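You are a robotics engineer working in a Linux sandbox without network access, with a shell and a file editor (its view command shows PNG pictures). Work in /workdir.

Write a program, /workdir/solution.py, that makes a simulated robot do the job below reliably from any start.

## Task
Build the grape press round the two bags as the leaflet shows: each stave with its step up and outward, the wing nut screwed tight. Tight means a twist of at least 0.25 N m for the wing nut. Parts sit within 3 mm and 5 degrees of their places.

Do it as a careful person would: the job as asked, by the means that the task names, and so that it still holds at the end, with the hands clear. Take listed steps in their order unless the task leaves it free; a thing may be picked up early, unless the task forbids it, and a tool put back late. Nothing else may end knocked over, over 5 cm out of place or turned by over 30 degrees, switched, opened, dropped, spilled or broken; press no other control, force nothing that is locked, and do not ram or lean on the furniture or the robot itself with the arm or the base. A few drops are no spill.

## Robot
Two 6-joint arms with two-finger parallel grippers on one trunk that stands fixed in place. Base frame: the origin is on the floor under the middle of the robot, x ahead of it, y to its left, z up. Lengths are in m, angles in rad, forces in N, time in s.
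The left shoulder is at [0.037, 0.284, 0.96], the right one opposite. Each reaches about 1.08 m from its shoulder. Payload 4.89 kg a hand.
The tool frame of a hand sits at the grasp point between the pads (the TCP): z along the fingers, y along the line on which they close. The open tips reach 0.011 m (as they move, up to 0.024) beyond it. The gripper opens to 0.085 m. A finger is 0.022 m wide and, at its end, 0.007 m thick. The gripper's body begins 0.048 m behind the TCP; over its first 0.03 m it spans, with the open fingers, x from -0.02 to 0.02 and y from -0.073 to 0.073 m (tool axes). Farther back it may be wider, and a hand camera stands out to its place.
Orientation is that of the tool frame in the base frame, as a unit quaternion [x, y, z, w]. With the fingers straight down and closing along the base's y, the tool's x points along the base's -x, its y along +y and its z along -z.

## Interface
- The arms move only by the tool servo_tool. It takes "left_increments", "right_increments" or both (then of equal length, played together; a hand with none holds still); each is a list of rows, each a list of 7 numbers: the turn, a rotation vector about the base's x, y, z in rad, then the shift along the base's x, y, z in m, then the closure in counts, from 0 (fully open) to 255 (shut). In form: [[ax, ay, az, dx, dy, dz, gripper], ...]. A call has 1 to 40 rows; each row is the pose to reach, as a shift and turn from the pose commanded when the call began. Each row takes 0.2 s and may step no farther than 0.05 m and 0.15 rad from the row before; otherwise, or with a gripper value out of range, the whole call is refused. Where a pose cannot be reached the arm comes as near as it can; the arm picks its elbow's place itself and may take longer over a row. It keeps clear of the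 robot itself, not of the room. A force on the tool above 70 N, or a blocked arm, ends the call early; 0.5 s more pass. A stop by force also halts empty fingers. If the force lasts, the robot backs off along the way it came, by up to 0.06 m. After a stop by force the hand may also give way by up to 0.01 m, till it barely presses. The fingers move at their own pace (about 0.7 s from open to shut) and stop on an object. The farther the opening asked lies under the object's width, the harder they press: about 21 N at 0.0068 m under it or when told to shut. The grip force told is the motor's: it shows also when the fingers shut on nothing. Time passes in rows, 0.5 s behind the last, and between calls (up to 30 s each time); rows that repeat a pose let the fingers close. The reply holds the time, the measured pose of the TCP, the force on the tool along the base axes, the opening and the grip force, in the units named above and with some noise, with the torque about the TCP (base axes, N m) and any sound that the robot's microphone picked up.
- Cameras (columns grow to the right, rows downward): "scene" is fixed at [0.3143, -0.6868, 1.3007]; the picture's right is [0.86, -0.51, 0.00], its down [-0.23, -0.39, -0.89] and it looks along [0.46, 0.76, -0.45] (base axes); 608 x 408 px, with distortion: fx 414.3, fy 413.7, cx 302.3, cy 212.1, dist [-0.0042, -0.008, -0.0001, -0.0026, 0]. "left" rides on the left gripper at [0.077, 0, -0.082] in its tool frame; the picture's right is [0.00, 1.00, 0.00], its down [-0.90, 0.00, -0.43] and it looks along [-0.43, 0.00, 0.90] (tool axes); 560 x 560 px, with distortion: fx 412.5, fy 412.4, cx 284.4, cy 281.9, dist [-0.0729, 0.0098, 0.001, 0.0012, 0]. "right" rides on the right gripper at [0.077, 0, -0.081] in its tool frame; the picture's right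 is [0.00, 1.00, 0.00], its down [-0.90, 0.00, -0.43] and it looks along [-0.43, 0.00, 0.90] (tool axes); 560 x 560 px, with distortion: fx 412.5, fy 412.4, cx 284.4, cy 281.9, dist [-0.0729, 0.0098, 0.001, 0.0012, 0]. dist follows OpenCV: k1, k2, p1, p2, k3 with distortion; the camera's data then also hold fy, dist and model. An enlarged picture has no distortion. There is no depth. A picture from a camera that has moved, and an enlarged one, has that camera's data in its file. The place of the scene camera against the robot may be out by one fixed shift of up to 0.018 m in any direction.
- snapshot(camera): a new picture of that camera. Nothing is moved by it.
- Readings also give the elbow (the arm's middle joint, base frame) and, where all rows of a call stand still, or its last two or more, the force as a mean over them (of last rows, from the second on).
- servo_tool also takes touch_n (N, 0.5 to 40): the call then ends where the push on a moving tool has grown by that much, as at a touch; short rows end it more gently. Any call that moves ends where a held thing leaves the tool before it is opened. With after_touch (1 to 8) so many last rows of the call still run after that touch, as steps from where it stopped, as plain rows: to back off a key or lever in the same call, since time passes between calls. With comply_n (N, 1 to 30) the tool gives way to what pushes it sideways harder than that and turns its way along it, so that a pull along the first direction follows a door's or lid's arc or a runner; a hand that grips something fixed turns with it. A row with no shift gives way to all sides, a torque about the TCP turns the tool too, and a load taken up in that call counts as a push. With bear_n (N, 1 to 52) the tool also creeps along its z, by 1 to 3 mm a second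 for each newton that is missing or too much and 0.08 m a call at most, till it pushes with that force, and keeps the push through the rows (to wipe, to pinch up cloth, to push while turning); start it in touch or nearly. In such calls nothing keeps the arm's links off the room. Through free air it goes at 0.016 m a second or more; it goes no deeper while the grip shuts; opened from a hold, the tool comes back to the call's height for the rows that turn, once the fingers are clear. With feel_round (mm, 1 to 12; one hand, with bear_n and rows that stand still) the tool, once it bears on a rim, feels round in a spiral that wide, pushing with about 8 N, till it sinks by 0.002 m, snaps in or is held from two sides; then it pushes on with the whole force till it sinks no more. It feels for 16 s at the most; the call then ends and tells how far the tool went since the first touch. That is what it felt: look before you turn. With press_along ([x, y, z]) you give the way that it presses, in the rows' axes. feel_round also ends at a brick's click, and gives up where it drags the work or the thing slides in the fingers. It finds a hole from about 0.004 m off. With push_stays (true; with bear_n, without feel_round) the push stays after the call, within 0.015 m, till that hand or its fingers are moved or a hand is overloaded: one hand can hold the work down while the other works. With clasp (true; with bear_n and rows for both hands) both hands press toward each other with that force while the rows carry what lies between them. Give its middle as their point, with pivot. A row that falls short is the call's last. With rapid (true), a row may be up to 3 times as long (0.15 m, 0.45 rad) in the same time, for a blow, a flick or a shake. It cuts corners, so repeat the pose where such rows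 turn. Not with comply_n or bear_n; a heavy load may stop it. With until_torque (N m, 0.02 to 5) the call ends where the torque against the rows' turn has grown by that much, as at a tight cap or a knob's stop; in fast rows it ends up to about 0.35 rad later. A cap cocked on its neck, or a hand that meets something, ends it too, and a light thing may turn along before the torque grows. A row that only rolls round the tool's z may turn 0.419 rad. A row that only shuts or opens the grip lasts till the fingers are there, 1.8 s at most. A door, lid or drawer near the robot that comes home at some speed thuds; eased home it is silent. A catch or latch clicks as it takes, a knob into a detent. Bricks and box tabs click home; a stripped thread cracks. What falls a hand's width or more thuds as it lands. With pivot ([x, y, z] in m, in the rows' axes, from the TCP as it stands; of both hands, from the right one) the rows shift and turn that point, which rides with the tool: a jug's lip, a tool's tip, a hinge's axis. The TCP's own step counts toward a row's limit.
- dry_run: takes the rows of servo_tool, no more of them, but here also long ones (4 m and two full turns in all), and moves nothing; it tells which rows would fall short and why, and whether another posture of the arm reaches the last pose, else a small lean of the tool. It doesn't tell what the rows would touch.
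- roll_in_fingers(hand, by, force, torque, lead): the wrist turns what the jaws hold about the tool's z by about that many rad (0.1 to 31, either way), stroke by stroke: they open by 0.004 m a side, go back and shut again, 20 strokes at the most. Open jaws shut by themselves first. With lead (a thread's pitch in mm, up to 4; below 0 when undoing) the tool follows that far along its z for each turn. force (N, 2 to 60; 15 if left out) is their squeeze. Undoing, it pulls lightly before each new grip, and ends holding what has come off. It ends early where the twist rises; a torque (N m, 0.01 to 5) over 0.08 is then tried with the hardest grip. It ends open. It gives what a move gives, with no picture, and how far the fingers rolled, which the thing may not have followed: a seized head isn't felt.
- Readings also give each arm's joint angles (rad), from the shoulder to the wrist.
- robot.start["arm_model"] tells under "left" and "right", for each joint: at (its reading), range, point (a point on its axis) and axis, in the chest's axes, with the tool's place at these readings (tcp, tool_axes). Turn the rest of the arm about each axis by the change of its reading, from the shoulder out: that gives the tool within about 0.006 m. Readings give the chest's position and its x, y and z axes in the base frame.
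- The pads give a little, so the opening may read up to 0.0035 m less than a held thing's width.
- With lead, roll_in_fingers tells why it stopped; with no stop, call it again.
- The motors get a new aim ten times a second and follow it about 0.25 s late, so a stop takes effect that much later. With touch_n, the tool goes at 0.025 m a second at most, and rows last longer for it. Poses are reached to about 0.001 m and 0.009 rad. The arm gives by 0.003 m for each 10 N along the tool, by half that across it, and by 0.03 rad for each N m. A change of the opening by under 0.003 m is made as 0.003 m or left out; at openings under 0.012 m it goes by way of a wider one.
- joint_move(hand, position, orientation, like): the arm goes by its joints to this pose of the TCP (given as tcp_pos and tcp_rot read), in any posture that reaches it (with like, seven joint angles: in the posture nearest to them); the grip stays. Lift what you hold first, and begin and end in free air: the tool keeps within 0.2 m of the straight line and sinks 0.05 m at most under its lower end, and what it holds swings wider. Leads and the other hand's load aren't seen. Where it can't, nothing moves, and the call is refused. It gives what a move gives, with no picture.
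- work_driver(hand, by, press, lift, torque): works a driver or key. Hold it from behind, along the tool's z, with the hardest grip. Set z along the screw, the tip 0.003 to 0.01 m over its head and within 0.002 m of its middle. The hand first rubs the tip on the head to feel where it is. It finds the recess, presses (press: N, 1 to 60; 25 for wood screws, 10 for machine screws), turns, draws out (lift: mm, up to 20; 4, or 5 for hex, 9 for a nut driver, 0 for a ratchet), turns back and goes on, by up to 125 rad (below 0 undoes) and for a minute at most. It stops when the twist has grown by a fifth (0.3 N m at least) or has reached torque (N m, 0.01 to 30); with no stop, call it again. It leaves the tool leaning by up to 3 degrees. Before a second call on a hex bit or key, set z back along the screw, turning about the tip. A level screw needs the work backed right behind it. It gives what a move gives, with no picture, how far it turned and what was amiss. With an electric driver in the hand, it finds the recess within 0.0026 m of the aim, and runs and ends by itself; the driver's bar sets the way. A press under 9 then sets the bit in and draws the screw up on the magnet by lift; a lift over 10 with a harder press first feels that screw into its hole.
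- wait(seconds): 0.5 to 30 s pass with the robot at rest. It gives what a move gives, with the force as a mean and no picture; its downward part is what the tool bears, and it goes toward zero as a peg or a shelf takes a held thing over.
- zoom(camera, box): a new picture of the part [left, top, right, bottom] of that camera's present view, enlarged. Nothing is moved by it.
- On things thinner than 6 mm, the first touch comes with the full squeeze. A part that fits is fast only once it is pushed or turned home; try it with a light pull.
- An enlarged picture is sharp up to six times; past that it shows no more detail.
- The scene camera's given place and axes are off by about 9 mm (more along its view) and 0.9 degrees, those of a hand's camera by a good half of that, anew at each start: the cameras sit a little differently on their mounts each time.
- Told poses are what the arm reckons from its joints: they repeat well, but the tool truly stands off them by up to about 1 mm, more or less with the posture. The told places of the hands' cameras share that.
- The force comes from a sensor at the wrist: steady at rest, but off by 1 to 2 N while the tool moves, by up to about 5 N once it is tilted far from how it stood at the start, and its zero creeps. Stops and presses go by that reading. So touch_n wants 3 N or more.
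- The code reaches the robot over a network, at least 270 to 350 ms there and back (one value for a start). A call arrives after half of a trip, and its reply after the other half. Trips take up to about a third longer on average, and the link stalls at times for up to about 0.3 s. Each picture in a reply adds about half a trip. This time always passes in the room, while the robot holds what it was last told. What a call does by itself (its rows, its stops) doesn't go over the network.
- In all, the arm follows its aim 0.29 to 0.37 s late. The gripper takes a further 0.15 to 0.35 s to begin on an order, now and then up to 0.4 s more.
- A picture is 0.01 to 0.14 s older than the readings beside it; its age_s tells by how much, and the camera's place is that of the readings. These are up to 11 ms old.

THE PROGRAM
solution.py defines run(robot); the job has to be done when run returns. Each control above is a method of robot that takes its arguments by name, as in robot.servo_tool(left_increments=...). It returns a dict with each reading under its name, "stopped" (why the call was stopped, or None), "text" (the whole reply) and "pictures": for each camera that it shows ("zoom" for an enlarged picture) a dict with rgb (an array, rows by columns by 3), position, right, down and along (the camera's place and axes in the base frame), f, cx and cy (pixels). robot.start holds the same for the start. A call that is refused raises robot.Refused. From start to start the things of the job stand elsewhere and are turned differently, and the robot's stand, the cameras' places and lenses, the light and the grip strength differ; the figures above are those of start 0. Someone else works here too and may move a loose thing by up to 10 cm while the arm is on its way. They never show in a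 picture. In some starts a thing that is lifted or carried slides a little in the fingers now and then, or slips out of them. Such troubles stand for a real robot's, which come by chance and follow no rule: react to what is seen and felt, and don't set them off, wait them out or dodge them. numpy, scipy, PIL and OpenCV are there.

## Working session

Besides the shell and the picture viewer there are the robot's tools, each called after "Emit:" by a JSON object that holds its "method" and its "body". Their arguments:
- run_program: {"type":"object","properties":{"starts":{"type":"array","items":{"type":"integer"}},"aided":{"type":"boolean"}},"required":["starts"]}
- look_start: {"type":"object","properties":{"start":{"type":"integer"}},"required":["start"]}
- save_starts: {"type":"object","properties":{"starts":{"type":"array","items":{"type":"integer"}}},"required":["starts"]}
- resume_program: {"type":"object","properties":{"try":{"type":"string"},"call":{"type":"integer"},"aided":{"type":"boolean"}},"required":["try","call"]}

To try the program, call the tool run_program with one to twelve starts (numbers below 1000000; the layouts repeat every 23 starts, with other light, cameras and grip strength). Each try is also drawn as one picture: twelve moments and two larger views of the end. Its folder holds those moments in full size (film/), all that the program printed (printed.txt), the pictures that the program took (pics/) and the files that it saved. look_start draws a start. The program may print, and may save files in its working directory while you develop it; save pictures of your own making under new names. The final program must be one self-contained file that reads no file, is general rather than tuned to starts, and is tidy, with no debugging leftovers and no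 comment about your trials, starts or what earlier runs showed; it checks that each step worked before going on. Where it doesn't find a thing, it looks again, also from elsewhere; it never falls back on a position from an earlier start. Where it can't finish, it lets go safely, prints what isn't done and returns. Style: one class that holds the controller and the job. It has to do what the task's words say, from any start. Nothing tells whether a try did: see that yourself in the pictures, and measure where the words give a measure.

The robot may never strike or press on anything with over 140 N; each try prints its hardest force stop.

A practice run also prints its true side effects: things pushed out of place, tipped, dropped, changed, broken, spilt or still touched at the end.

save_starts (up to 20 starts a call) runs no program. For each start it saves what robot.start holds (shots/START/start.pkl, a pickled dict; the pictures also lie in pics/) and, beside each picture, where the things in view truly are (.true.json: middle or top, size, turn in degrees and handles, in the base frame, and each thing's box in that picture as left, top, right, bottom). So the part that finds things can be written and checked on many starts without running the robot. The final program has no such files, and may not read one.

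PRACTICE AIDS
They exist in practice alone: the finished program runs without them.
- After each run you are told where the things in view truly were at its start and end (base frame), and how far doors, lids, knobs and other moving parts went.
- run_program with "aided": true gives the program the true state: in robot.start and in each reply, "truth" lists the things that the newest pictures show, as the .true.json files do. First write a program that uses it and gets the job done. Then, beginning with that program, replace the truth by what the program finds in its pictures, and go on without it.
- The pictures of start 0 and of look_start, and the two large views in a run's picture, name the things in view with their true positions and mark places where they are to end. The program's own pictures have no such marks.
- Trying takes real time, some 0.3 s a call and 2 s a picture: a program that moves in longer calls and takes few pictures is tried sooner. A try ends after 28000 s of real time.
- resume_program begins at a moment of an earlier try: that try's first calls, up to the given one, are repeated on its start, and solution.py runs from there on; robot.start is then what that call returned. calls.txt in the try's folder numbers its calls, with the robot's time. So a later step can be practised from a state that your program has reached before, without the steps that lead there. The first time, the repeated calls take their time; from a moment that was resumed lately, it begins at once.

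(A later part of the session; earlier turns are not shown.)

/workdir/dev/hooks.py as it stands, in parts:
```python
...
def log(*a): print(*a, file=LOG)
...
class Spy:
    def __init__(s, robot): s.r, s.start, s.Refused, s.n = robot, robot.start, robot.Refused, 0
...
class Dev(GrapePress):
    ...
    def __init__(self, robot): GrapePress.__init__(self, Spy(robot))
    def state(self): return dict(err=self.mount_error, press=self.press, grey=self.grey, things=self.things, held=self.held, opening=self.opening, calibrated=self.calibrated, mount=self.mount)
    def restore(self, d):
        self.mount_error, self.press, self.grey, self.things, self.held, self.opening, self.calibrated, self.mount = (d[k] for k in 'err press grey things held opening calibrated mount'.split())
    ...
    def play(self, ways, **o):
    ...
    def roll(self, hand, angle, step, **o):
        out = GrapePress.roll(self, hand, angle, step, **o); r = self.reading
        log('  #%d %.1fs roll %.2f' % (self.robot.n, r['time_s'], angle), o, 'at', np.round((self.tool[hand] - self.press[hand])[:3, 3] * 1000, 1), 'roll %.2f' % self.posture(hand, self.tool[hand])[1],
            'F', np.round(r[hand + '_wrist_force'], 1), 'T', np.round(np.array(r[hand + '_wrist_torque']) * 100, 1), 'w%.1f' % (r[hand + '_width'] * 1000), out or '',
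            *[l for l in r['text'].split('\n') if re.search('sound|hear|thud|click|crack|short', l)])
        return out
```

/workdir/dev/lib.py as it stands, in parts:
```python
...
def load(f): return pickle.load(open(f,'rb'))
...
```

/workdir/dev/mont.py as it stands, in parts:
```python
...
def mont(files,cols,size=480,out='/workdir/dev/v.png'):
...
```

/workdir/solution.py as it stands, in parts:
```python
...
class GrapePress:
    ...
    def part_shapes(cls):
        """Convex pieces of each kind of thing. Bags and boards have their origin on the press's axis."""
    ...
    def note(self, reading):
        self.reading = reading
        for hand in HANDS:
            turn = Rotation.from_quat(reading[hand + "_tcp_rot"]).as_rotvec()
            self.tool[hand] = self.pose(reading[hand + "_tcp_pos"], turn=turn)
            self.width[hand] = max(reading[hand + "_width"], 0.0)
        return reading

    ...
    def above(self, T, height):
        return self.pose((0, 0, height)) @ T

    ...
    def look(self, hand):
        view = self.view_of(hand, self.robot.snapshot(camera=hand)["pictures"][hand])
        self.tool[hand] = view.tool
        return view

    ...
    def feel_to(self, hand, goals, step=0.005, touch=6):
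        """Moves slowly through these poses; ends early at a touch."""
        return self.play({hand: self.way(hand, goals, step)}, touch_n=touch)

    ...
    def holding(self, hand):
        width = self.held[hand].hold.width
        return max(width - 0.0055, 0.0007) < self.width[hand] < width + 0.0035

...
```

```bash
cd /workdir; cat src/60_handling.py src/70_job.py dev/hooks.py dev/t_exp.py dev/t_job.py dev/mk.sh dev/lib.py; ls runs/010_start3 runs/010_start3/film; cat runs/010_start3/calls.txt | tail -25
```

```text
    # ------------------------------------------------------------------ taking and setting down

    def feel_to(self, hand, goals, step=0.005, touch=6):
        """Moves slowly through these poses; ends early at a touch."""
        return self.play({hand: self.way(hand, goals, step)}, touch_n=touch)

    def let_go(self, hand, opening, rise=0.045):
        """Opens the fingers and draws them straight up."""
        self.held[hand] = None
        way = self.way(hand, [self.above(self.tool[hand], rise)], 0.012)
        self.play({hand: [opening, opening] + way})

    def holding(self, hand):
        width = self.held[hand].hold.width
        return max(width - 0.0055, 0.0007) < self.width[hand] < width + 0.0035

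    def take(self, plan):
        """Looks at the part once more from close by, grips it and lifts it."""
        hand, part, hold = plan.hand, plan.part, plan.hold
        top = np.vstack(self.pieces(part.kind, part.pose))[:, 2].max()
        self.opening[hand] = plan.opening
        self.go(hand, self.raised(hand, part.pose @ hold.approach, max(top + 0.03, TABLE + 0.08)))
        pose, support = self.best_fit([self.look(hand)], part.kind, part.pose, (0,), part, 0.004, (16, 10, 6, 3, 2))
        shift, part.pose = norm(self.middle(part.kind, pose) - self.middle(part.kind, part.pose)), pose
        if support < 0.45 or shift > 0.006:
            return False
        goal = pose @ hold.approach
        self.feel_to(hand, [self.raised(hand, goal, top + 0.012), goal])
        if norm(self.tool[hand][:3, 3] - goal[:3, 3]) > 0.004:
            self.let_go(hand, plan.opening)
            return False
        self.play({hand: [0.0]})
        # The pads centre the part and bring it in line; along them it stays as it was.
        missed = inv(goal) @ self.tool[hand]
        missed = self.pose(missed[:3, 3] * (1, 0, 1), turn=self.turn_of(missed) * (0, 1, 0))
        self.held[hand] = Record(part=part, hold=hold, seat=inv(hold.grip @ missed))
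        if self.holding(hand):
            self.play({hand: self.way(hand, [self.above(self.tool[hand], 0.03)], 0.008)})
        if not self.holding(hand):
            self.let_go(hand, plan.opening)
        return self.held[hand] is not None

    def sight_held(self, hand, view):
        """Sees how the part sits in the fingers: it may have slid along the pads, or swung between them."""
        held = self.held[hand]
        part, T = held.part, view.tool @ held.seat
        frame = view.tool.copy()
        frame[:3, 3] = (T @ held.hold.bite)[:3, 3]
        others = self.surroundings(hand, frame[:3, 3], part)
        T, support = self.fit([view], part.kind, T, (0.001, 0.0005, 0.002, 0.01, 0.04, 0.01), (16, 10, 5, 3, 2),
                              others, frame=frame)
        held.seat = inv(view.tool) @ T
        return support

    def sight_press(self, hand, view):
        """The press's pose as this view has it, which spares a held part the errors of the camera and the arm."""
        held = self.held[hand]
        others = self.surroundings(hand, self.press[hand][:3, 3], held and held.part, 0.2, with_press=False)
        others += self.pieces(held.part.kind, view.tool @ held.seat) if held else []
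        T, support = self.fit([view], "press", self.press[hand], (0.001, 0.001, 1e-5, 1e-5, 1e-5, 0.002), (4, 2, 1.5), others)
        return T if support > 0.4 else self.press[hand]

    def set_down(self, plan):
        """Brings the held part to its place, lowers it into its guides and lets it go."""
        hand, part, place = plan.hand, plan.part, plan.place
        held, press = self.held[hand], self.press[hand]
        entry = max(ENTRY[part.kind] - place[2, 3], 0)

        def goal(height):
            return self.above(press @ place @ inv(held.seat), height)

        self.go(hand, self.raised(hand, goal(entry + 0.02)))
        if not self.holding(hand):
            self.let_go(hand, plan.opening, 0)
            return False
        self.sight_held(hand, self.look(hand))
        self.feel_to(hand, [self.raised(hand, goal(entry + 0.02)), goal(entry + 0.005)])
        for _ in range(3):
            view = self.look(hand)
            self.sight_held(hand, view)
            press = self.sight_press(hand, view)
            self.play({hand: self.way(hand, [goal(entry + 0.003), goal(entry - 0.004)], 0.002)
                       + self.way(hand, [goal(-0.0015)], 0.005, start=goal(entry - 0.004))}, touch_n=8)
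            if self.tool[hand][2, 3] - goal(0)[2, 3] < 0.005:
                break
            self.feel_to(hand, [goal(entry + 0.005)], touch=25)
        part.pose = press @ place
        self.let_go(hand, max(plan.hold.width + RELEASE, 0.013))
        return True

    def seated(self, hand, part, place):
        """Whether a picture shows the part at its place."""
        view = self.look(hand)
        goal = self.sight_press(hand, view) @ place
        others = self.surroundings(hand, goal[:3, 3], part)
        T, support = self.fit([view], part.kind, goal, (0.002, 0.002, 0.001, 0.02, 0.02, 0.05), (6, 4, 2), others)
        return support, inv(goal) @ T

    # ------------------------------------------------------------------ the job

    def choose(self, kind, places):
        """The part and the plan for the first of these places, leaving parts that suit the later ones."""
        parts = [thing for thing in self.every(kind) if not thing.placed]
        holds = [self.holds(part) for part in parts]
        costs = np.full((len(parts), len(places)), 50.0)
        for i, part in enumerate(parts):
            crowding = 2 * np.exp((0.1 - norm((part.pose - self.press["left"])[:2, 3])) / 0.04)
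            for j, alike in enumerate(places):
                options = self.options(part, alike, holds[i])
                costs[i, j] = (options[0][0] if options else 50) + crowding * j
        totals = []
        for i in range(len(parts)):
            rest = np.delete(costs, i, axis=0)[:, 1:]
            totals.append(costs[i, 0] + rest[linear_sum_assignment(rest)].sum())
        for i in np.argsort(totals):
            plan = self.plan(parts[i], places[0], holds[i])
            if plan:
                return plan

    def install(self, kind, places):
        plan = self.choose(kind, places)
        if plan and self.take(plan) and self.set_down(plan):
            self.seated(plan.hand, plan.part, plan.place)
            plan.part.placed = True
            return True
        return False

    def steps(self):
        """The leaflet's steps: a kind of part and its places in the press, each with the poses that are alike."""
        def sides(height):
            return [self.pose((0, 0, height), yaw) for yaw in (0, np.pi)]

        def any_turn(height):
            return [self.pose((0, 0, height), yaw) for yaw in np.arange(6) * np.pi / 3]

        sockets = [self.pose(yaw=(k - 3) * np.pi / 6) @ self.pose((SOCKET_RADIUS, 0, FLOOR)) for k in range(12)]
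        return [("bag", [[T] for T in sides(FLOOR)]), ("stave", [[T] for T in sockets]), ("hoop", [sides(STEP_TOP)]),
                ("board", [[T] for T in sides(BAG_TOP)]), ("block", [any_turn(BATTEN_TOP)])]


import pickle, time, re
np.set_printoptions(precision=1, suppress=True, linewidth=190)
LOG = open('log.txt', 'w', buffering=1)
def log(*a): print(*a, file=LOG)
def six(T): return 'd%s r%s' % (np.round(T[:3, 3] * 1000, 1), np.round(np.degrees(GrapePress.turn_of(T)), 1))
class Spy:
    def __init__(s, robot): s.r, s.start, s.Refused, s.n = robot, robot.start, robot.Refused, 0
    def __getattr__(s, name):
        def call(**k):
            s.n += 1
            return getattr(s.r, name)(**k)
        return call
class Dev(GrapePress):
    shots = 0
    def __init__(self, robot): GrapePress.__init__(self, Spy(robot))
    def state(self): return dict(err=self.mount_error, press=self.press, grey=self.grey, things=self.things, held=self.held, opening=self.opening, calibrated=self.calibrated, mount=self.mount)
    def restore(self, d):
        self.mount_error, self.press, self.grey, self.things, self.held, self.opening, self.calibrated, self.mount = (d[k] for k in 'err press grey things held opening calibrated mount'.split())
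    def view_of(self, hand, picture):
        v = GrapePress.view_of(self, hand, picture)
        v.n = self.robot.n if self.robot.n else -1 - Dev.shots; Dev.shots += 1
        pickle.dump(dict(hand=hand, pic=picture, width=self.width[hand], **self.state()), open('v%03d.pkl' % v.n, 'wb'))
        return v
    def play(self, ways, **o):
        last = {h: [g for g in w if not np.isscalar(g)][-1:] for h, w in ways.items()}
        out = GrapePress.play(self, ways, **o); r = self.reading
        for h, g in last.items():
            log('  #%d %.1fs' % (self.robot.n, r['time_s']), h[0], o or '', 'z%.1f' % (self.tool[h][2, 3] * 1000 - 740),
                'miss %s %s' % (np.round((self.tool[h] - g[0])[:3, 3] * 1000, 1), np.round(np.degrees(self.turn_of(self.tool[h] @ inv(g[0]))), 1)) if g else '',
                'F', np.round(r[h + '_wrist_force'], 1), 'T', np.round(np.array(r[h + '_wrist_torque']) * 100), 'w%.1f' % (r[h + '_width'] * 1000), out or '',
                *[l for l in r['text'].split('\n') if re.search('sound|hear|thud|click|crack|short', l)])
        return out
    def take(self, p):
        pickle.dump(self.state(), open('s%03d.pkl' % self.robot.n, 'wb'))
        G = p.part.pose @ p.hold.approach
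        log('TAKE #%d' % self.robot.n, p.part.kind, np.round(p.part.pose[:2, 3] * 1000), p.hand, 'cost %.1f' % p.cost, 'bite', np.round(p.hold.bite[:3, 3] * 1000), 'lean %.0f slant %.0f' % (np.degrees(np.arccos(min(1, -G[2, 2]))), np.degrees(np.arcsin(G[2, 1]))), 'to', six(p.place))
        before = p.part.pose; ok = GrapePress.take(self, p)
        log('  took', ok, 'moved', six(inv(before) @ p.part.pose), 'support %.2f' % self.sup)
        return ok
    def best_fit(self, *a, **k):
        T, self.sup = GrapePress.best_fit(self, *a, **k); return T, self.sup
    def sight_held(self, hand, view):
        h = self.held[hand]; B = h.seat @ h.hold.bite; old = h.seat; s = GrapePress.sight_held(self, hand, view)
        F = self.pose(B[:3, 3])
        log('  held v%d' % view.n, six(inv(F) @ h.seat @ inv(old) @ F), 'origin', np.round((h.seat - old)[:3, 3] * 1000, 1), 'support %.2f' % s); return s
    def sight_press(self, hand, view):
        T = GrapePress.sight_press(self, hand, view); log('  press v%d' % view.n, six(inv(self.press[hand]) @ T)); return T
    def seated(self, *a):
        s, D = GrapePress.seated(self, *a); log('  seated %.2f' % s, six(D)); return s, D
    def roll(self, hand, angle, step, **o):
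        out = GrapePress.roll(self, hand, angle, step, **o); r = self.reading
        log('  #%d %.1fs roll %.2f' % (self.robot.n, r['time_s'], angle), o, 'at', np.round((self.tool[hand] - self.press[hand])[:3, 3] * 1000, 1), 'roll %.2f' % self.posture(hand, self.tool[hand])[1],
            'F', np.round(r[hand + '_wrist_force'], 1), 'T', np.round(np.array(r[hand + '_wrist_torque']) * 100, 1), 'w%.1f' % (r[hand + '_width'] * 1000), out or '',
            *[l for l in r['text'].split('\n') if re.search('sound|hear|thud|click|crack|short', l)])
        return out

def run(robot):
    g = Dev(robot); P = g.pose
    views = [g.view_of(h, robot.start['pictures'][h]) for h in HANDS] + g.survey()
    for h in HANDS: g.balance([v for v in views if v.hand == h])
    g.find_press(views); g.find_parts(views[2:])
    log({k: len(g.every(k)) for k in COUNT})
    import os
    mode = int(abs(robot.start['right_tcp_pos'][1]) * 10000) % 2
    if abs(g.press['left'][1, 3] - 0.05) < 0.02:
        p = g.choose('hoop', [[P((0, 0, STEP_TOP), a) for a in (0, np.pi)]]); h = p.hand
        home = p.part.pose
        if not g.take(p): return
        g.sight_held(h, g.look(h))
        g.go(h, g.raised(h, g.press[h] @ p.place @ inv(g.held[h].seat))); g.sight_held(h, g.look(h))
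        robot.wait(seconds=3); g.sight_held(h, g.look(h))
        g.go(h, g.above(p.part.pose @ inv(g.held[h].seat), 0.06)); g.sight_held(h, g.look(h))
        g.feel_to(h, [p.part.pose @ inv(g.held[h].seat)]); g.let_go(h, 0.03)
        return
    p = g.choose('nut', [[P((0, 0, SPINDLE_TOP), a) for a in np.arange(6) * np.pi / 3]]); h = p.hand
    if not g.take(p): return
    goal = lambda z: g.above(g.press[h] @ p.place @ inv(g.held[h].seat), z)
    g.go(h, goal(0.016)); v = g.look(h); g.sight_held(h, v)
    log('seat', six(g.held[h].seat), 'goal z', goal(0)[2, 3] - TABLE)
    g.feel_to(h, [goal(0.006), goal(-0.012)], 0.002, 4)
    log(g.reading['text'])
    r = g.posture(h, g.tool[h])[1]
    while r < 2.7:
        g.roll(h, min(2.8 - r, 3), 0.39, bear_n=3); r = g.posture(h, g.tool[h])[1]
    for k in range(4): g.roll(h, -1.4, 0.39, bear_n=5, until_torque=0.35)
    log(g.reading['text'])
    g.look(h)
    g.feel_to(h, [g.above(g.tool[h], 0.004)], 0.002, 6)
    g.feel_to(h, [g.above(g.tool[h], -0.002)], 0.002, 6)
    for k in range(3):
        g.play({h: [0.07]}); g.roll(h, np.pi, 0.39); g.look(h); g.play({h: [0.0]})
        g.roll(h, -np.pi, 0.39, until_torque=0.35, **({'bear_n': 3} if k != 1 else {}))
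    g.let_go(h, 0.07); g.look(h)

def run(robot):
    g = Dev(robot)
    views = [g.view_of(h, robot.start['pictures'][h]) for h in HANDS] + g.survey()
    for h in HANDS: g.balance([v for v in views if v.hand == h])
    g.find_press(views); g.find_parts(views[2:])
    log({k: len(g.every(k)) for k in COUNT})
    for kind, places in g.steps():
        if kind == 'stave': places = places[:3]
        if kind == 'hoop': break
        for k in range(len(places)):
            if not g.install(kind, places[k:]):
                print('failed', kind, k); return
#!/bin/bash
# mk.sh [tail.py] : builds solution.py from the sources, with the practice hooks if a tail is named
cd /workdir
if [ -n "$1" ]; then cat src/[0-8]*.py dev/hooks.py dev/$1 > solution.py; else cat src/[0-9]*.py > solution.py; fi
python3 -m py_compile solution.py && wc -l solution.py
import glob,pickle,numpy as np,cv2,sys,os
def source(): return ''.join(open(f).read() for f in sorted(glob.glob('/workdir/src/[0-9]*.py')))
ns={}; exec(compile(source(),'sol','exec'),ns); globals().update(ns)
np.set_printoptions(precision=4,suppress=True,linewidth=170)
def load(f): return pickle.load(open(f,'rb'))
def bare(start):
    g=GrapePress.__new__(GrapePress); g.shapes=g.part_shapes(); g.mount={}; g.mount_error={h:np.eye(4) for h in HANDS}; g.calibrated=set(); g.grey={}; g.width={h:0.085 for h in HANDS}
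    for h in HANDS:
        T=g.pose(start[h+'_tcp_pos'],turn=Rotation.from_quat(start[h+'_tcp_rot']).as_rotvec()); g.mount[h]=inv(T)@g.told_camera(start['pictures'][h])
        g.balance([g.view_of(h,start['pictures'][h])])
    return g
def draw(g,v,items,scale=1,im=None):
    im=cv2.resize(np.clip(v.rgb,0,255).astype(np.uint8)[...,::-1],None,fx=scale,fy=scale,interpolation=cv2.INTER_CUBIC) if im is None else im
    for kind,T in items:
        P,n=g.outline(v,g.shapes[kind] if isinstance(kind,str) else kind,T)
        for u in g.project(v,g.put(T,P)): cv2.circle(im,tuple(np.round(((u+0.5)*scale-0.5)*16).astype(int)),10,(0,255,0),-1,cv2.LINE_AA,4)
    return im
import json
def truth(s):
    th={}
    for c in ('scene','left','right'):
        for t in json.load(open(f'/workdir/shots/{s}/pics/000_{c}.true.json'))['things']: th[(t['name'],tuple(t['centre']))]=t
    out=[]
    for t in th.values():
        k=t['name'].split()[-1]; off={'bag':0.0295,'board':0.0312}.get(k,0)
        T=GrapePress.pose((*t['centre'][:2],t['foot_top_z'][0]),np.radians(t['yaw']+(-90 if k=='stave' else 90)))@GrapePress.pose((-off,0,0)); out.append((k,T))
    return out
class FakeRobot:
    def __init__(s,start): s.start=start
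def surveyed(s):
    d=(glob.glob(f'/workdir/runs/00[78]_start{s}'))[0]
    g=GrapePress(FakeRobot(load(f'/workdir/shots/{s}/start.pkl')))
    g.mount_error,g.press,g.grey=load(d+'/cal.pkl'); g.calibrated=set(HANDS)
    if s==14:
        for h in HANDS: g.press[h]=g.press[h]@g.pose(yaw=2*np.pi/3)
    return g,[g.view_of(x['hand'],x['pic']) for x in map(load,sorted(glob.glob(d+'/v*.pkl')))]
SURVEYED=[0,1,2,3,4,5,6,7,8,10,11,13,14,18,19]
runs/010_start3:
calls.txt
film
film.png
log.txt
pics
printed.txt
s018.pkl
solution.py
v-01.pkl
v-02.pkl
v002.pkl
v003.pkl
v005.pkl
v006.pkl
v008.pkl
v010.pkl
v012.pkl
v014.pkl
v016.pkl
v018.pkl
v020.pkl
v025.pkl
v033.pkl
v038.pkl
v043.pkl
v048.pkl
v052.pkl

runs/010_start3/film:
00_0s.png
01_5s.png
02_18s.png
03_25s.png
04_39s.png
05_48s.png
06_59s.png
07_65s.png
08_79s.png
09_84s.png
10_99s.png
11_100s.png
28 52.0 s servo_tool
29 53.8 s servo_tool
30 55.7 s servo_tool
31 57.4 s servo_tool
32 59.2 s servo_tool
33 59.5 s snapshot
34 61.4 s servo_tool
35 62.7 s servo_tool
36 64.6 s servo_tool
37 67.4 s servo_tool
38 67.7 s snapshot
39 70.0 s servo_tool
40 72.8 s servo_tool
41 79.1 s servo_tool
42 82.0 s servo_tool
43 82.2 s snapshot
44 84.3 s servo_tool
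45 87.0 s servo_tool
46 89.0 s servo_tool
47 91.7 s servo_tool
48 92.0 s snapshot
49 94.1 s servo_tool
50 96.5 s servo_tool
51 99.4 s servo_tool
52 99.7 s snapshot
```

```bash
cd /workdir; cut -c1-420 runs/010_start4/log.txt | tail -50
```

```text
right_width: 0.0853
right_grip_force: 0.0
right_joint angles: [-0.251, -0.119, 0.0, 1.791, 1.679, 1.571, -0.25]
right_elbow: [0.013, -0.4009, 1.3821]
left joints allow a turn about the tool's z of: [2.618, -3.316]
chest position: [-0.0001, -0.0001, 0.96]
chest axes: [[1.0, 0.0, 0.0], [0.0, 1.0, 0.0], [0.0, 0.0, 1.0]]
stopped in row 15 (left hand): the force on the tool changed by as much as was asked; the commanded pose now lies on the row's line, as far along as the tool got
  #27 51.9s roll 3.00 {'bear_n': 3} at [  1.2 -24.6 201.3] roll 1.98 F [-1.1 -5.1 -0.8] T [-3.  3.  5.] w0.0 stopped in row 8 (left hand): the force on the tool passed its limit at 72 N (the readings are from after the stop); the commanded pose is now the measured one
  #28 53.5s roll 0.82 {'bear_n': 3} at [  5.6 -26.  201.2] roll 2.79 F [10.3 -6.4  5.1] T [ 18.  -4. -19.] w0.0 
  #29 55.2s roll -1.40 {'bear_n': 5, 'until_torque': 0.35} at [  0.5 -26.2 201. ] roll 1.41 F [-4.  -4.5  5.4] T [ 0. 10.  9.] w0.0 
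  #30 57.0s roll -1.40 {'bear_n': 5, 'until_torque': 0.35} at [  0.6 -27.2 200.1] roll 0.01 F [-3.8 -7.6  3.8] T [ 6.  3. 10.] w0.0 
  #31 58.9s roll -1.40 {'bear_n': 5, 'until_torque': 0.35} at [  2.  -24.8 201.2] roll -1.40 F [-0.6 -3.3  4.4] T [6. 4. 4.] w0.0 
  #32 60.8s roll -1.40 {'bear_n': 5, 'until_torque': 0.35} at [  1.6 -26.2 200. ] roll -2.79 F [-1.2 -6.9  3.6] T [2. 1. 6.] w0.0 
time_s: 60.8
left_tcp_pos: [0.7919, 0.0734, 0.94]
left_tcp_rot: [0.999, 0.037, 0.01, 0.008]
left_wrist_force: [-1.2, -6.9, 3.6]
left_wrist_torque: [0.02, 0.01, 0.06]
left_width: 0.0
left_grip_force: 21.5
left_joint angles: [0.274, 0.808, 0.0, 0.953, 1.785, 1.562, -2.796]
left_elbow: [0.354, 0.33, 1.2529]
right_tcp_pos: [0.5206, -0.3994, 1.1007]
right_tcp_rot: [0.001, 1.0, -0.001, 0.003]
right_wrist_force: [0.0, -0.3, -0.4]
right_wrist_torque: [0.04, 0.0, -0.01]
right_width: 0.0853
right_grip_force: 0.0
right_joint angles: [-0.25, -0.119, 0.0, 1.791, 1.679, 1.571, -0.25]
right_elbow: [0.013, -0.4009, 1.3821]
left joints allow a turn about the tool's z of: [0.175, -5.76]
chest position: [-0.0002, -0.0002, 0.96]
chest axes: [[1.0, 0.0, 0.0001], [0.0, 1.0, 0.0002], [-0.0001, -0.0002, 1.0]]
stops so far: 1, the hardest at 72 N
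  #34 63.0s l {'touch_n': 6} z201.7 miss [ 1.6  0.3 -2. ] [0.  0.2 0. ] F [-1.4 -4.7  0.2] T [-1. -4.  5.] w0.0 
  #35 64.4s l {'touch_n': 6} z200.9 miss [-0.1 -0.2  1.2] [ 0.  -0.1  0. ] F [ 0.1 -4.2  0.9] T [1. 7. 2.] w0.0 
  #36 66.8s l  z201.8  F [ 0.4 -0.6  2.3] T [9. 6. 3.] w73.1 
  #37 69.6s roll 3.14 {} at [  2.4 -24.  200. ] roll 0.35 F [ 0.1 -0.2 -0.3] T [3. 2. 1.] w70.8 
  #39 76.2s l  z204.7  F [-13.7  51.9  10.7] T [131.  33.   4.] w13.9 
  #40 79.0s roll -3.14 {'until_torque': 0.35, 'bear_n': 3} at [  2.3 -23.7 199.1] roll -2.76 F [-0.1  0.  -0.2] T [ 1. -2. -1.] w0.0 
  #41 80.9s l  z199.1  F [ 0.  -0.7 -0.4] T [11. -2.  1.] w70.8 
  #42 83.7s roll 3.14 {} at [  1.9 -23.9 198.9] roll 0.38 F [ 0.2  0.2 -0.1] T [-2.  1.  2.] w70.8 
  #44 86.5s l  z199.1  F [ 0.4  0.  -0.1] T [0. 4. 1.] w0.0 
  #45 89.3s roll -3.14 {'until_torque': 0.35} at [  2.1 -23.8 199. ] roll -2.77 F [ 0.5 -0.4 -0.5] T [8. 7. 1.] w0.0 
  #46 91.4s l  z199.1  F [ 0.5  0.  -0.1] T [3. 5. 0.] w70.5 
  #47 94.1s roll 3.14 {} at [  1.9 -24.  198.9] roll 0.38 F [ 0.5 -0.6 -0.2] T [9. 6. 0.] w70.5 
  #49 96.6s l  z198.7  F [ 0.6 -0.2 -0.3] T [2. 9. 1.] w0.0 
  #50 99.5s roll -3.14 {'until_torque': 0.35, 'bear_n': 3} at [  1.6 -22.3 186.8] roll -2.77 F [ 0.7  0.3 -0.2] T [-3.  8.  2.] w0.0 
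  #51 102.5s l  z232.0 miss [-0.1 -0.6  0.2] [ 0.  -0.1 -0.1] F [-0.1  0.3 -0.7] T [-2. -3.  0.] w70.5 
```

View /workdir/runs/010_start4/film.png

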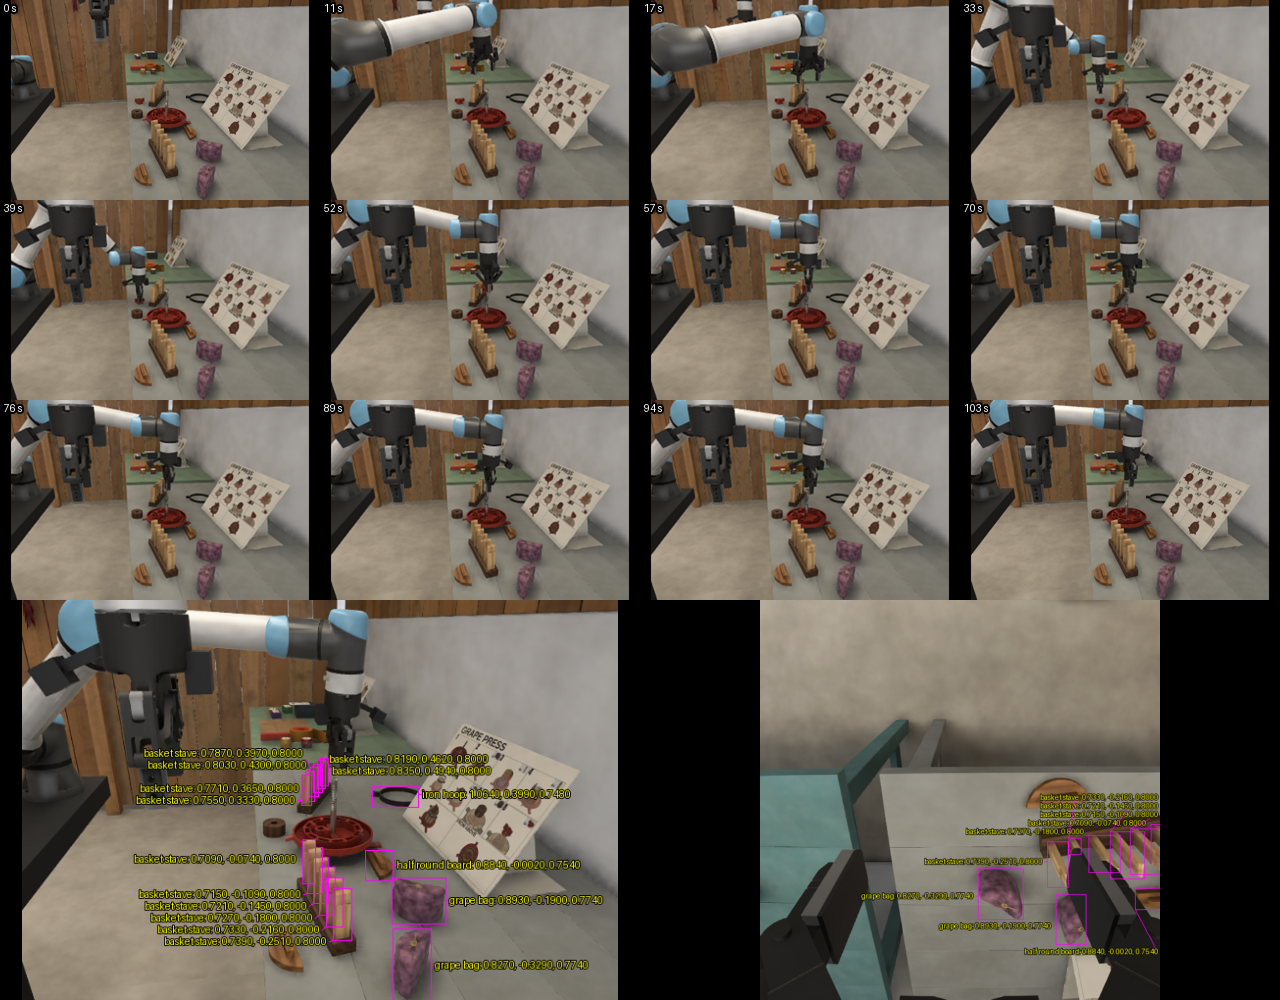

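```bash
cd /workdir; grep -n -v '^\(left\|right\|chest\|time\)' runs/010_start4/log.txt | cut -c1-300 | sed -n 14,34p; grep -n 'left_tcp_pos\|left_joint\|left_wrist' runs/010_start4/log.txt | head -4; grep -v '^\(left\|right\|chest\|time\)' runs/010_start3/log.txt | cut -c1-300 | sed -n 14,30p; cat dev/mont.py; ls runs/010_start4/pics | head -40
```

```text
14:TAKE #18 nut [683. 383.] left cost 1.3 bite [ 0.  0. 17.] lean 0 slant -0 to d[  0.   0. 181.] r[ 0.  0. 60.]
15:  #19 33.1s l {'rapid': True} z90.9 miss [ 0.8 -0.4  0. ] [-0.2 -0.   0. ] F [-0.1  0.4  0.1] T [-2. -3.  2.] w48.4 
16:  #21 37.4s l {'touch_n': 6} z30.7 miss [-0.3 -0.3 -0.2] [-0.2 -0.  -0.4] F [0.4 0.3 0.3] T [-2.  3.  1.] w48.4 
17:  #22 39.2s l  z30.6  F [-0.1 -0.2  0.3] T [10.  4.  3.] w28.7 
18:  #23 41.1s l  z59.7 miss [-0.3  0.  -0.9] [0. 0. 0.] F [ 0.2  0.  -2. ] T [2. 4. 1.] w28.7 
19:  took True moved d[ 0.3  0.5 -0. ] r[-0.   0.   0.4] support 0.93
20:  #24 44.5s l {'rapid': True} z228.1 miss [ 0.3 -0.2  0.5] [ 0.2 -0.1 -0. ] F [-0.1  0.1 -1.6] T [ 1. -1.  3.] w28.7 
21:  held v25 d[-0.2  0.2  0.8] r[ 0.1  1.5 -0.2] origin [0.3 0.1 0.8] support 0.93
22:seat d[-0.   0.1 31.4] r[-126.7 -126.3    1.5] goal z 0.21240419784288433
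23:  #26 49.2s l {'touch_n': 4} z201.9 miss [0.1 0.4 1.5] [-0.2  0.1 -0.3] F [0.1 0.1 0. ] T [5. 7. 3.] w28.7 stopped in row 15 (left hand): the force on the tool changed by as much as was asked; the commanded pose now lies on the row's line, as far along as the tool got
44:stopped in row 15 (left hand): the force on the tool changed by as much as was asked; the commanded pose now lies on the row's line, as far along as the tool got
45:  #27 51.9s roll 3.00 {'bear_n': 3} at [  1.2 -24.6 201.3] roll 1.98 F [-1.1 -5.1 -0.8] T [-3.  3.  5.] w0.0 stopped in row 8 (left hand): the force on the tool passed its limit at 72 N (the readings are from after the stop); the commanded pose is now the measured one
46:  #28 53.5s roll 0.82 {'bear_n': 3} at [  5.6 -26.  201.2] roll 2.79 F [10.3 -6.4  5.1] T [ 18.  -4. -19.] w0.0 
47:  #29 55.2s roll -1.40 {'bear_n': 5, 'until_torque': 0.35} at [  0.5 -26.2 201. ] roll 1.41 F [-4.  -4.5  5.4] T [ 0. 10.  9.] w0.0 
48:  #30 57.0s roll -1.40 {'bear_n': 5, 'until_torque': 0.35} at [  0.6 -27.2 200.1] roll 0.01 F [-3.8 -7.6  3.8] T [ 6.  3. 10.] w0.0 
49:  #31 58.9s roll -1.40 {'bear_n': 5, 'until_torque': 0.35} at [  2.  -24.8 201.2] roll -1.40 F [-0.6 -3.3  4.4] T [6. 4. 4.] w0.0 
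50:  #32 60.8s roll -1.40 {'bear_n': 5, 'until_torque': 0.35} at [  1.6 -26.2 200. ] roll -2.79 F [-1.2 -6.9  3.6] T [2. 1. 6.] w0.0 
71:stops so far: 1, the hardest at 72 N
72:  #34 63.0s l {'touch_n': 6} z201.7 miss [ 1.6  0.3 -2. ] [0.  0.2 0. ] F [-1.4 -4.7  0.2] T [-1. -4.  5.] w0.0 
73:  #35 64.4s l {'touch_n': 6} z200.9 miss [-0.1 -0.2  1.2] [ 0.  -0.1  0. ] F [ 0.1 -4.2  0.9] T [1. 7. 2.] w0.0 
74:  #36 66.8s l  z201.8  F [ 0.4 -0.6  2.3] T [9. 6. 3.] w73.1 
25:left_tcp_pos: [0.7896, 0.1002, 0.9419]
27:left_wrist_force: [0.1, 0.1, 0.0]
28:left_wrist_torque: [0.05, 0.07, 0.03]
31:left_joint angles: [0.241, 0.77, 0.0, 1.016, 1.812, 1.562, -0.293]
TAKE #18 nut [889. 240.] left cost 2.4 bite [ 0.  0. 17.] lean 7 slant 0 to d[  0.   0. 181.] r[  0.   0. 120.]
  #19 33.1s l {'rapid': True} z92.3 miss [-0.2  1.1  0.1] [-0.3  0.2 -0.1] F [-0.1  0.2  0. ] T [-3. -1.  2.] w40.4 
  #21 37.1s l {'touch_n': 6} z32.5 miss [-0.8 -0.6  0.5] [ 0.2 -0.1 -0.2] F [-0.1 -0.8  0. ] T [11.  1.  2.] w40.4 
  #22 38.6s l  z32.8  F [-0.3 -0.1  0.3] T [ 6. -3.  2.] w28.8 
  #23 40.3s l  z61.9 miss [-0.3  0.3 -0.9] [0.  0.1 0. ] F [ 0.2 -0.3 -1.9] T [5. 3. 0.] w28.8 
  took True moved d[ 0.5 -0.3 -0. ] r[-0.   0.   0.6] support 0.93
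  #24 43.3s l {'rapid': True} z230.3 miss [0.2 0.4 0.5] [-0.  -0.   0.4] F [-0.2 -0.3 -1.6] T [ 6.  0. -1.] w28.8 
  held v25 d[ 0.1 -0.7  0.5] r[0.  1.6 0.1] origin [ 0.5 -0.7  0.5] support 0.92
seat d[-1.9 -0.7 33.3] r[124.4 124.7   5.9] goal z 0.21428882296095442
  #26 47.8s l {'touch_n': 4} z203.9 miss [0.6 0.1 1.6] [ 0.1  0.4 -0.1] F [0.3 0.3 0.1] T [-1.  0.  2.] w28.8 stopped in row 15 (left hand): the force on the tool changed by as much as was asked; the commanded pose now lies on the row's line, as far along as the tool got
stopped in row 15 (left hand): the force on the tool changed by as much as was asked; the commanded pose now lies on the row's line, as far along as the tool got
  #27 50.9s roll 2.12 {'bear_n': 3} at [ 21.2 -13.9 206. ] roll 2.69 F [ 3.5 -4.1  0.5] T [-5.  5.  1.] w0.0 stopped in row 6 (left hand): the force on the tool passed its limit at 75 N (the readings are from after the stop); the commanded pose is now the measured one
  #28 52.0s roll 0.11 {'bear_n': 3} at [ 22.  -14.7 203.9] roll 2.79 F [-0.1 -0.5  0.1] T [7. 0. 0.] w0.0 
  #29 53.8s roll -1.40 {'bear_n': 5, 'until_torque': 0.35} at [ 22.8 -16.4 197.8] roll 1.39 F [ 2.9 -4.9  2.5] T [6. 1. 1.] w0.0 
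  #30 55.7s roll -1.40 {'bear_n': 5, 'until_torque': 0.35} at [ 19.8 -22.7 194.2] roll -0.00 F [ -3.9 -18.    5.6] T [-23.   8.  24.] w0.0 
  #31 57.4s roll -1.40 {'bear_n': 5, 'until_torque': 0.35} at [ 20.1 -23.7 191.4] roll -1.40 F [ -0.2 -20.4   2.3] T [-28.  12.  25.] w0.0 
  #32 59.2s roll -1.40 {'bear_n': 5, 'until_torque': 0.35} at [ 19.5 -25.5 192.9] roll -2.80 F [ -2.5 -24.5   7.7] T [-30.   7.  28.] w0.0 
import sys,cv2,numpy as np
def mont(files,cols,size=480,out='/workdir/dev/v.png'):
    ims=[]
    for f in files:
        im=cv2.imread(f) if isinstance(f,str) else f
        s=size/max(im.shape[:2]); im=cv2.resize(im,None,fx=s,fy=s,interpolation=cv2.INTER_AREA if s<1 else cv2.INTER_CUBIC)
        c=np.zeros((size,size,3),np.uint8); c[:min(size,im.shape[0]),:min(size,im.shape[1])]=im[:size,:size]
        if isinstance(f,str): cv2.putText(c,f.split('/')[-1][:-4],(4,16),0,0.55,(0,255,255),1)
        ims.append(c)
    while len(ims)%cols: ims.append(np.zeros_like(ims[0]))
    cv2.imwrite(out,np.vstack([np.hstack(ims[i:i+cols]) for i in range(0,len(ims),cols)]))
if __name__=='__main__':
    mont(sys.argv[3:],int(sys.argv[1]),int(sys.argv[2]))
000_left.json
000_left.png
000_right.json
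000_right.png
000_scene.json
000_scene.png
002_left.json
002_left.png
003_right.json
003_right.png
006_left.json
006_left.png
007_right.json
007_right.png
010_right.json
010_right.png
012_right.json
012_right.png
015_right.json
015_right.png
017_left.json
017_left.png
020_left.json
020_left.png
022_left.json
022_left.png
025_left.json
025_left.png
032_left.json
032_left.png
042_left.json
042_left.png
049_left.json
049_left.png
056_left.json
056_left.png
062_left.json
062_left.png
068_left.json
068_left.png
```

```bash
cd /workdir; rm -f dev/v.png; python3 - <<'E'
import sys; sys.path.insert(0,'dev')
from mont import *
import cv2
d='runs/010_start4/'
ims=[d+'pics/032_left.png',d+'pics/042_left.png',d+'pics/049_left.png']
import glob
for f in sorted(glob.glob(d+'film/*'))[5:8]:
    im=cv2.imread(f); print(f,im.shape); h,w=im.shape[:2]; ims.append(im[int(h*0.2):int(h*0.7),int(w*0.37):int(w*0.7)])
mont(ims,3,500)
E
```

```text
runs/010_start4/film/05_52s.png (400, 640, 3)
runs/010_start4/film/06_57s.png (400, 640, 3)
runs/010_start4/film/07_70s.png (400, 640, 3)
```

View /workdir/dev/v.png

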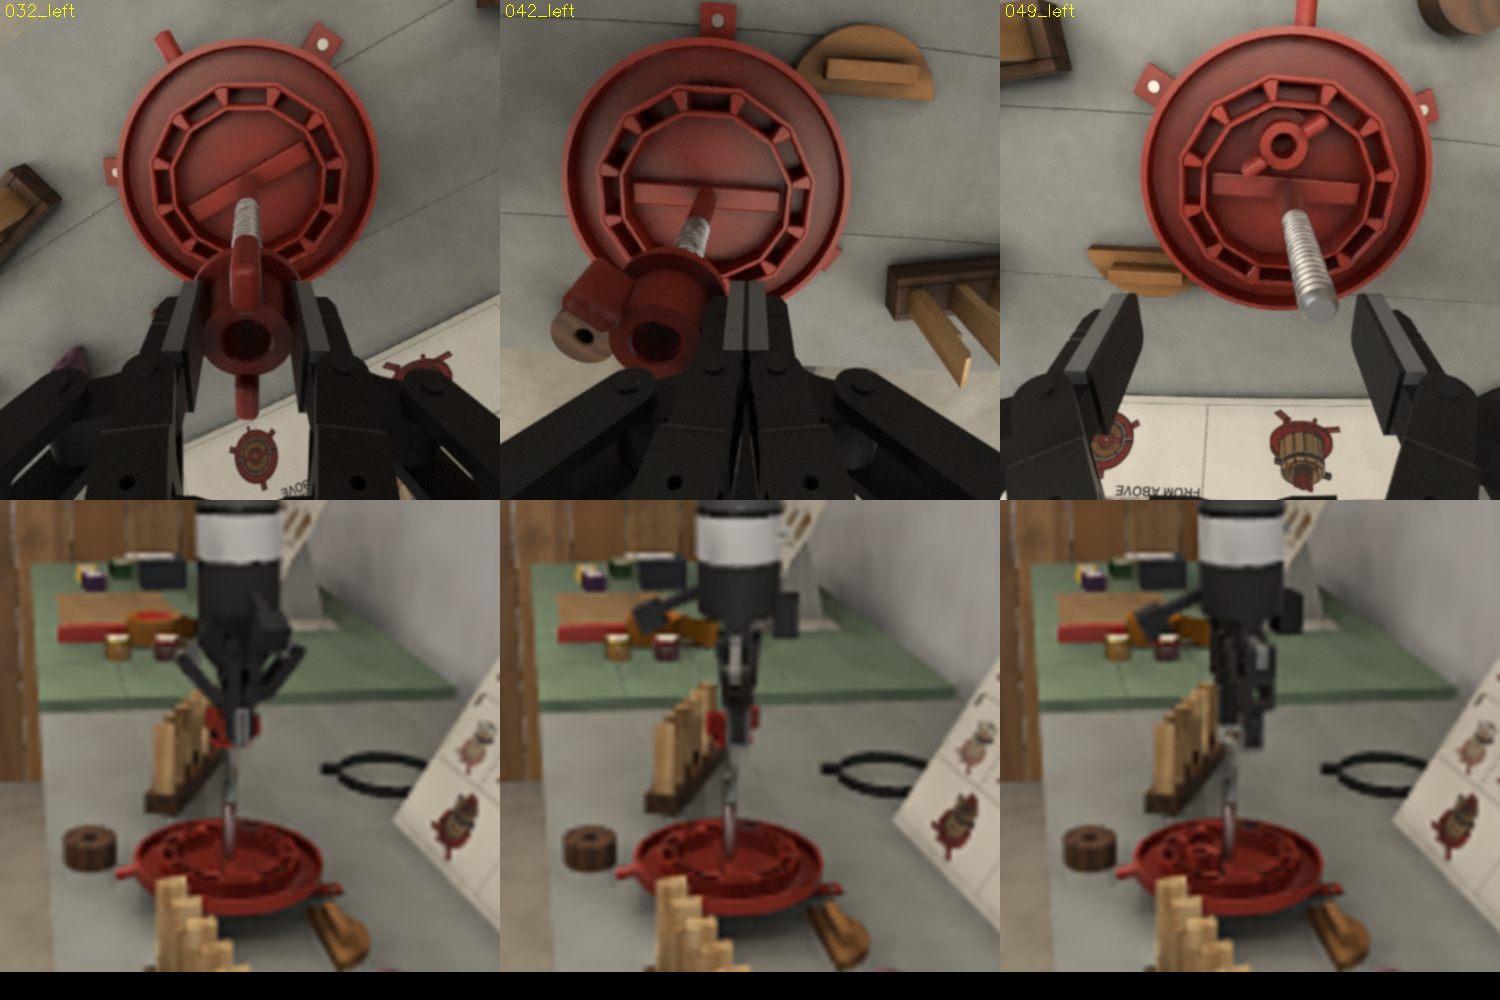

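```bash
cd /workdir; cat > dev/embed.py <<'E'
# embed.py run_dir file.pkl : writes dev/state.py, the saved state for a resumed try
import sys,pickle,base64,re,numpy as np
d=pickle.load(open(sys.argv[1]+'/'+sys.argv[2],'rb')); d.pop('pic',None)
s=int(re.search(r'start(\d+)',sys.argv[1]).group(1))
if 'shoulder' not in d:
    st=pickle.load(open(f'/workdir/shots/{s}/start.pkl','rb'))
    d['shoulder']={h:np.add(st['chest position'],st['arm_model'][h]['point'][0]) for h in ('left','right')}
open('/workdir/dev/state.py','w').write('\nimport base64\nSTATE = pickle.loads(base64.b64decode(%r))\n'%base64.b64encode(pickle.dumps(d)))
E
cat > dev/mk.sh <<'E'
#!/bin/bash
# mk.sh [tail.py ...] : builds solution.py from the sources, with the practice hooks if a tail is named
cd /workdir
if [ -n "$1" ]; then cat src/[0-8]*.py dev/hooks.py > solution.py; for f in "$@"; do cat dev/$f >> solution.py; done; else cat src/[0-9]*.py > solution.py; fi
python3 -m py_compile solution.py && wc -l solution.py
E
python3 - <<'E'
p='/workdir/dev/hooks.py'; s=open(p).read()
s=s.replace("""    def __init__(self, robot): GrapePress.__init__(self, Spy(robot))
""","""    def __init__(self, robot, d=None):
        if d is None: GrapePress.__init__(self, Spy(robot)); return
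        self.robot, self.shapes, self.tool, self.width, self.clouds = Spy(robot), self.part_shapes(), {}, {}, {}
        self.restore(d); self.shoulder = d['shoulder']; self.note(robot.wait(seconds=0.5))
""").replace("calibrated=self.calibrated, mount=self.mount)","calibrated=self.calibrated, mount=self.mount, shoulder=self.shoulder)")
open(p,'w').write(s)
E
cat > dev/t_exp.py <<'E'

def run(robot):
    g = Dev(robot, STATE); h = 'left'
    def bad(): return not g.holding(h) or 'limit' in (g.reading['stopped'] or '')
    g.look(h)
    for k in range(6):
        g.roll(h, -0.4, 0.14, bear_n=4)
        if bad(): g.look(h); return
    g.look(h)
    g.feel_to(h, [g.above(g.tool[h], 0.004)], 0.002, 6); log(g.reading['text'][-300:])
    g.look(h)
    g.roll(h, -0.01, 0.14, bear_n=3)
    for k in range(3):
        g.play({h: [0.07]}); g.roll(h, np.pi, 0.39); g.look(h); g.play({h: [0.0]})
        g.roll(h, -np.pi, 0.14 if k == 0 else 0.39, until_torque=0.35, **({'bear_n': 3} if k != 1 else {}))
        if bad(): g.look(h); return
    g.look(h)
    for k in range(4):
        g.roll(h, 0.4, 0.14, bear_n=3)
        if bad(): g.look(h); return
    g.look(h)
E
python3 dev/embed.py runs/010_start4 v025.pkl; dev/mk.sh state.py t_exp.py
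```

```text
1031 solution.py
```

Emit:
{"method": "resume_program", "body": {"try": "010_start4", "call": 26}}

```text
start 4: the program ran to its end; ended at 105 s after 33 calls; force stops 0; side effects: sk wing nut is still touched; picture: runs/011_start4/film.png
truly, at the start (base frame, m): grape bag middle [0.893, -0.19, 0.774], turned 150.0 degrees; grape bag middle [0.827, -0.329, 0.774], turned 52.0 degrees; basket stave middle [0.835, 0.494, 0.8], turned 154.0 degrees; basket stave middle [0.819, 0.462, 0.8], turned 154.0 degrees; basket stave middle [0.803, 0.43, 0.8], turned 154.0 degrees; basket stave middle [0.787, 0.397, 0.8], turned 154.0 degrees; basket stave middle [0.771, 0.365, 0.8], turned 154.0 degrees; basket stave middle [0.755, 0.333, 0.8], turned 154.0 degrees; basket stave middle [0.709, -0.074, 0.8], turned 10.0 degrees; basket stave middle [0.715, -0.109, 0.8], turned 10.0 degrees; basket stave middle [0.721, -0.145, 0.8], turned 10.0 degrees; basket stave middle [0.727, -0.18, 0.8], turned 10.0 degrees; basket stave middle [0.733, -0.216, 0.8], turned 10.0 degrees; basket stave middle [0.739, -0.251, 0.8], turned 10.0 degrees; iron hoop middle [1.064, 0.399, 0.748], turned 158.0 degrees; half round board middle [0.884, -0.002, 0.754], turned -88.0 degrees
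truly, at the end (base frame, m): grape bag middle [0.893, -0.19, 0.774], turned 150.0 degrees; grape bag middle [0.827, -0.329, 0.774], turned 52.0 degrees; basket stave middle [0.819, 0.462, 0.8], turned 154.0 degrees; basket stave middle [0.803, 0.43, 0.8], turned 154.0 degrees; basket stave middle [0.787, 0.397, 0.8], turned 154.0 degrees; basket stave middle [0.771, 0.365, 0.8], turned 154.0 degrees; basket stave middle [0.755, 0.333, 0.8], turned 154.0 degrees; basket stave middle [0.709, -0.074, 0.8], turned 10.0 degrees; basket stave middle [0.715, -0.109, 0.8], turned 10.0 degrees; basket stave middle [0.721, -0.145, 0.8], turned 10.0 degrees; basket stave middle [0.727, -0.18, 0.8], turned 10.0 degrees; basket stave middle [0.733, -0.216, 0.8], turned 10.0 degrees; basket stave middle [0.739, -0.251, 0.8], turned 10.0 degrees; iron hoop middle [1.064, 0.399, 0.748], turned 158.0 degrees; half round board middle [0.884, -0.002, 0.754], turned -88.0 degrees; half round board middle [0.641, -0.249, 0.754], turned 98.0 degrees
```

```bash
cd /workdir; cut -c1-330 runs/011_start4/log.txt; ls runs/011_start4 runs/011_start4/pics | grep -v json | tr '\n' ' '
```

```text
  #2 52.7s roll -0.40 {'bear_n': 4} at [ -0.8   0.7 201.8] roll -0.69 F [0.7 2.6 2. ] T [ 9. 12.  6.] w28.7 
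  #3 54.5s roll -0.40 {'bear_n': 4} at [ -0.6   0.8 201.5] roll -1.09 F [0.6 2.8 1.4] T [3. 8. 5.] w28.7 
  #4 56.1s roll -0.40 {'bear_n': 4} at [ -0.5   0.8 201.3] roll -1.49 F [2.3 2.  1.3] T [ 9. 35.  5.] w28.7 
  #5 57.7s roll -0.40 {'bear_n': 4} at [ -0.4   0.8 201.2] roll -1.89 F [1.8 2.  1.9] T [12. 32.  7.] w29.3 
  #6 59.3s roll -0.40 {'bear_n': 4} at [ -0.3   0.6 201. ] roll -2.29 F [1.3 2.5 2.1] T [17. 21.  5.] w29.3 
  #7 60.9s roll -0.40 {'bear_n': 4} at [ -0.3   0.5 200.9] roll -2.69 F [0.5 3.4 2.5] T [23.  0.  5.] w29.3 
  #9 63.0s l {'touch_n': 6} z200.9 miss [ 0.2 -0.3 -4.1] [-0.   0.1 -0.1] F [ 2.   2.2 -5.4] T [28. -4.  2.] w29.3 
t_grip_force: 0.0
right_joint angles: [-0.251, -0.119, 0.0, 1.791, 1.679, 1.571, -0.25]
right_elbow: [0.013, -0.401, 1.382]
left joints allow a turn about the tool's z of: [0.349, -5.76]
chest position: [0.0001, 0.0, 0.96]
chest axes: [[1.0, 0.0, -0.0002], [0.0, 1.0, -0.0001], [0.0002, 0.0001, 1.0]]
  #11 64.8s roll -0.01 {'bear_n': 3} at [ -0.2   0.5 200.9] roll -2.70 F [1.4 2.4 0.5] T [30.  1.  4.] w29.3 
  #12 66.5s l  z200.4  F [ 0.2  0.2 -0.3] T [-2.  1.  1.] w69.9 
  #13 69.4s roll 3.14 {} at [ -0.1  -0.1 200.7] roll 0.45 F [ 0.4 -0.3 -0.2] T [7. 5. 0.] w69.9 
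  #15 72.2s l  z200.5  F [ 0.1  1.1 -0.2] T [11.  5.  0.] w28.7 
  #16 77.8s roll -3.14 {'until_torque': 0.35, 'bear_n': 3} at [ -0.4   0.3 199.2] roll -2.70 F [-0.3  2.5  2.1] T [21.  5.  5.] w28.7 
  #17 79.6s l  z198.6  F [ 0.   0.4 -0.3] T [-5. -1. -1.] w69.9 
  #18 82.4s roll 3.14 {} at [ -0.3  -0.1 198.8] roll 0.44 F [ 0.4  0.  -0.3] T [2. 6. 0.] w69.9 
  #20 84.8s l  z199.1  F [0.2 1.6 1.4] T [11.  6.  2.] w28.7 
  #21 87.6s roll -3.14 {'until_torque': 0.35} at [ -0.2   0.2 198.3] roll -2.70 F [ 0.5  0.4 -0.3] T [10. 21.  4.] w28.7 
  #22 89.5s l  z199.0  F [ 0.  -0.6 -0.1] T [9. 1. 2.] w69.9 
  #23 92.4s roll 3.14 {} at [ -0.3   0.3 198.6] roll 0.45 F [-0.1  0.2 -0.5] T [-3. -3.  1.] w69.9 
  #25 94.7s l  z198.7  F [ 0.4 -0.6 -0.3] T [-1.  2.  1.] w28.7 
  #26 97.7s roll -3.14 {'until_torque': 0.35, 'bear_n': 3} at [ -0.3   0.2 197.4] roll -2.70 F [ 0.3 -0.3  2.8] T [8. 7. 5.] w28.7 
  #28 99.9s roll 0.40 {'bear_n': 3} at [ -0.3   0.  197.5] roll -2.30 F [-0.1  0.1  4.4] T [ 0.  2. -2.] w28.7 
  #29 101.5s roll 0.40 {'bear_n': 3} at [ -0.2   0.  197.6] roll -1.90 F [ 0.4 -0.6  4.6] T [ 7.  8. -2.] w28.7 
  #30 103.1s roll 0.40 {'bear_n': 3} at [ -0.2  -0.1 197.7] roll -1.50 F [ 0.8 -0.3  2.7] T [ 4.  6. -3.] w28.7 
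  #31 104.7s roll 0.40 {'bear_n': 3} at [ -0.2   0.  197.9] roll -1.10 F [ 0.6 -0.4  2.5] T [ 3.  3. -3.] w28.7 
runs/011_start4: calls.txt film film.png log.txt pics printed.txt solution.py v001.pkl v008.pkl v010.pkl v014.pkl v019.pkl v024.pkl v027.pkl v032.pkl  runs/011_start4/pics: 037_left.png 045_left.png 048_left.png 053_left.png 060_left.png 067_left.png 071_left.png 077_left.png 
```

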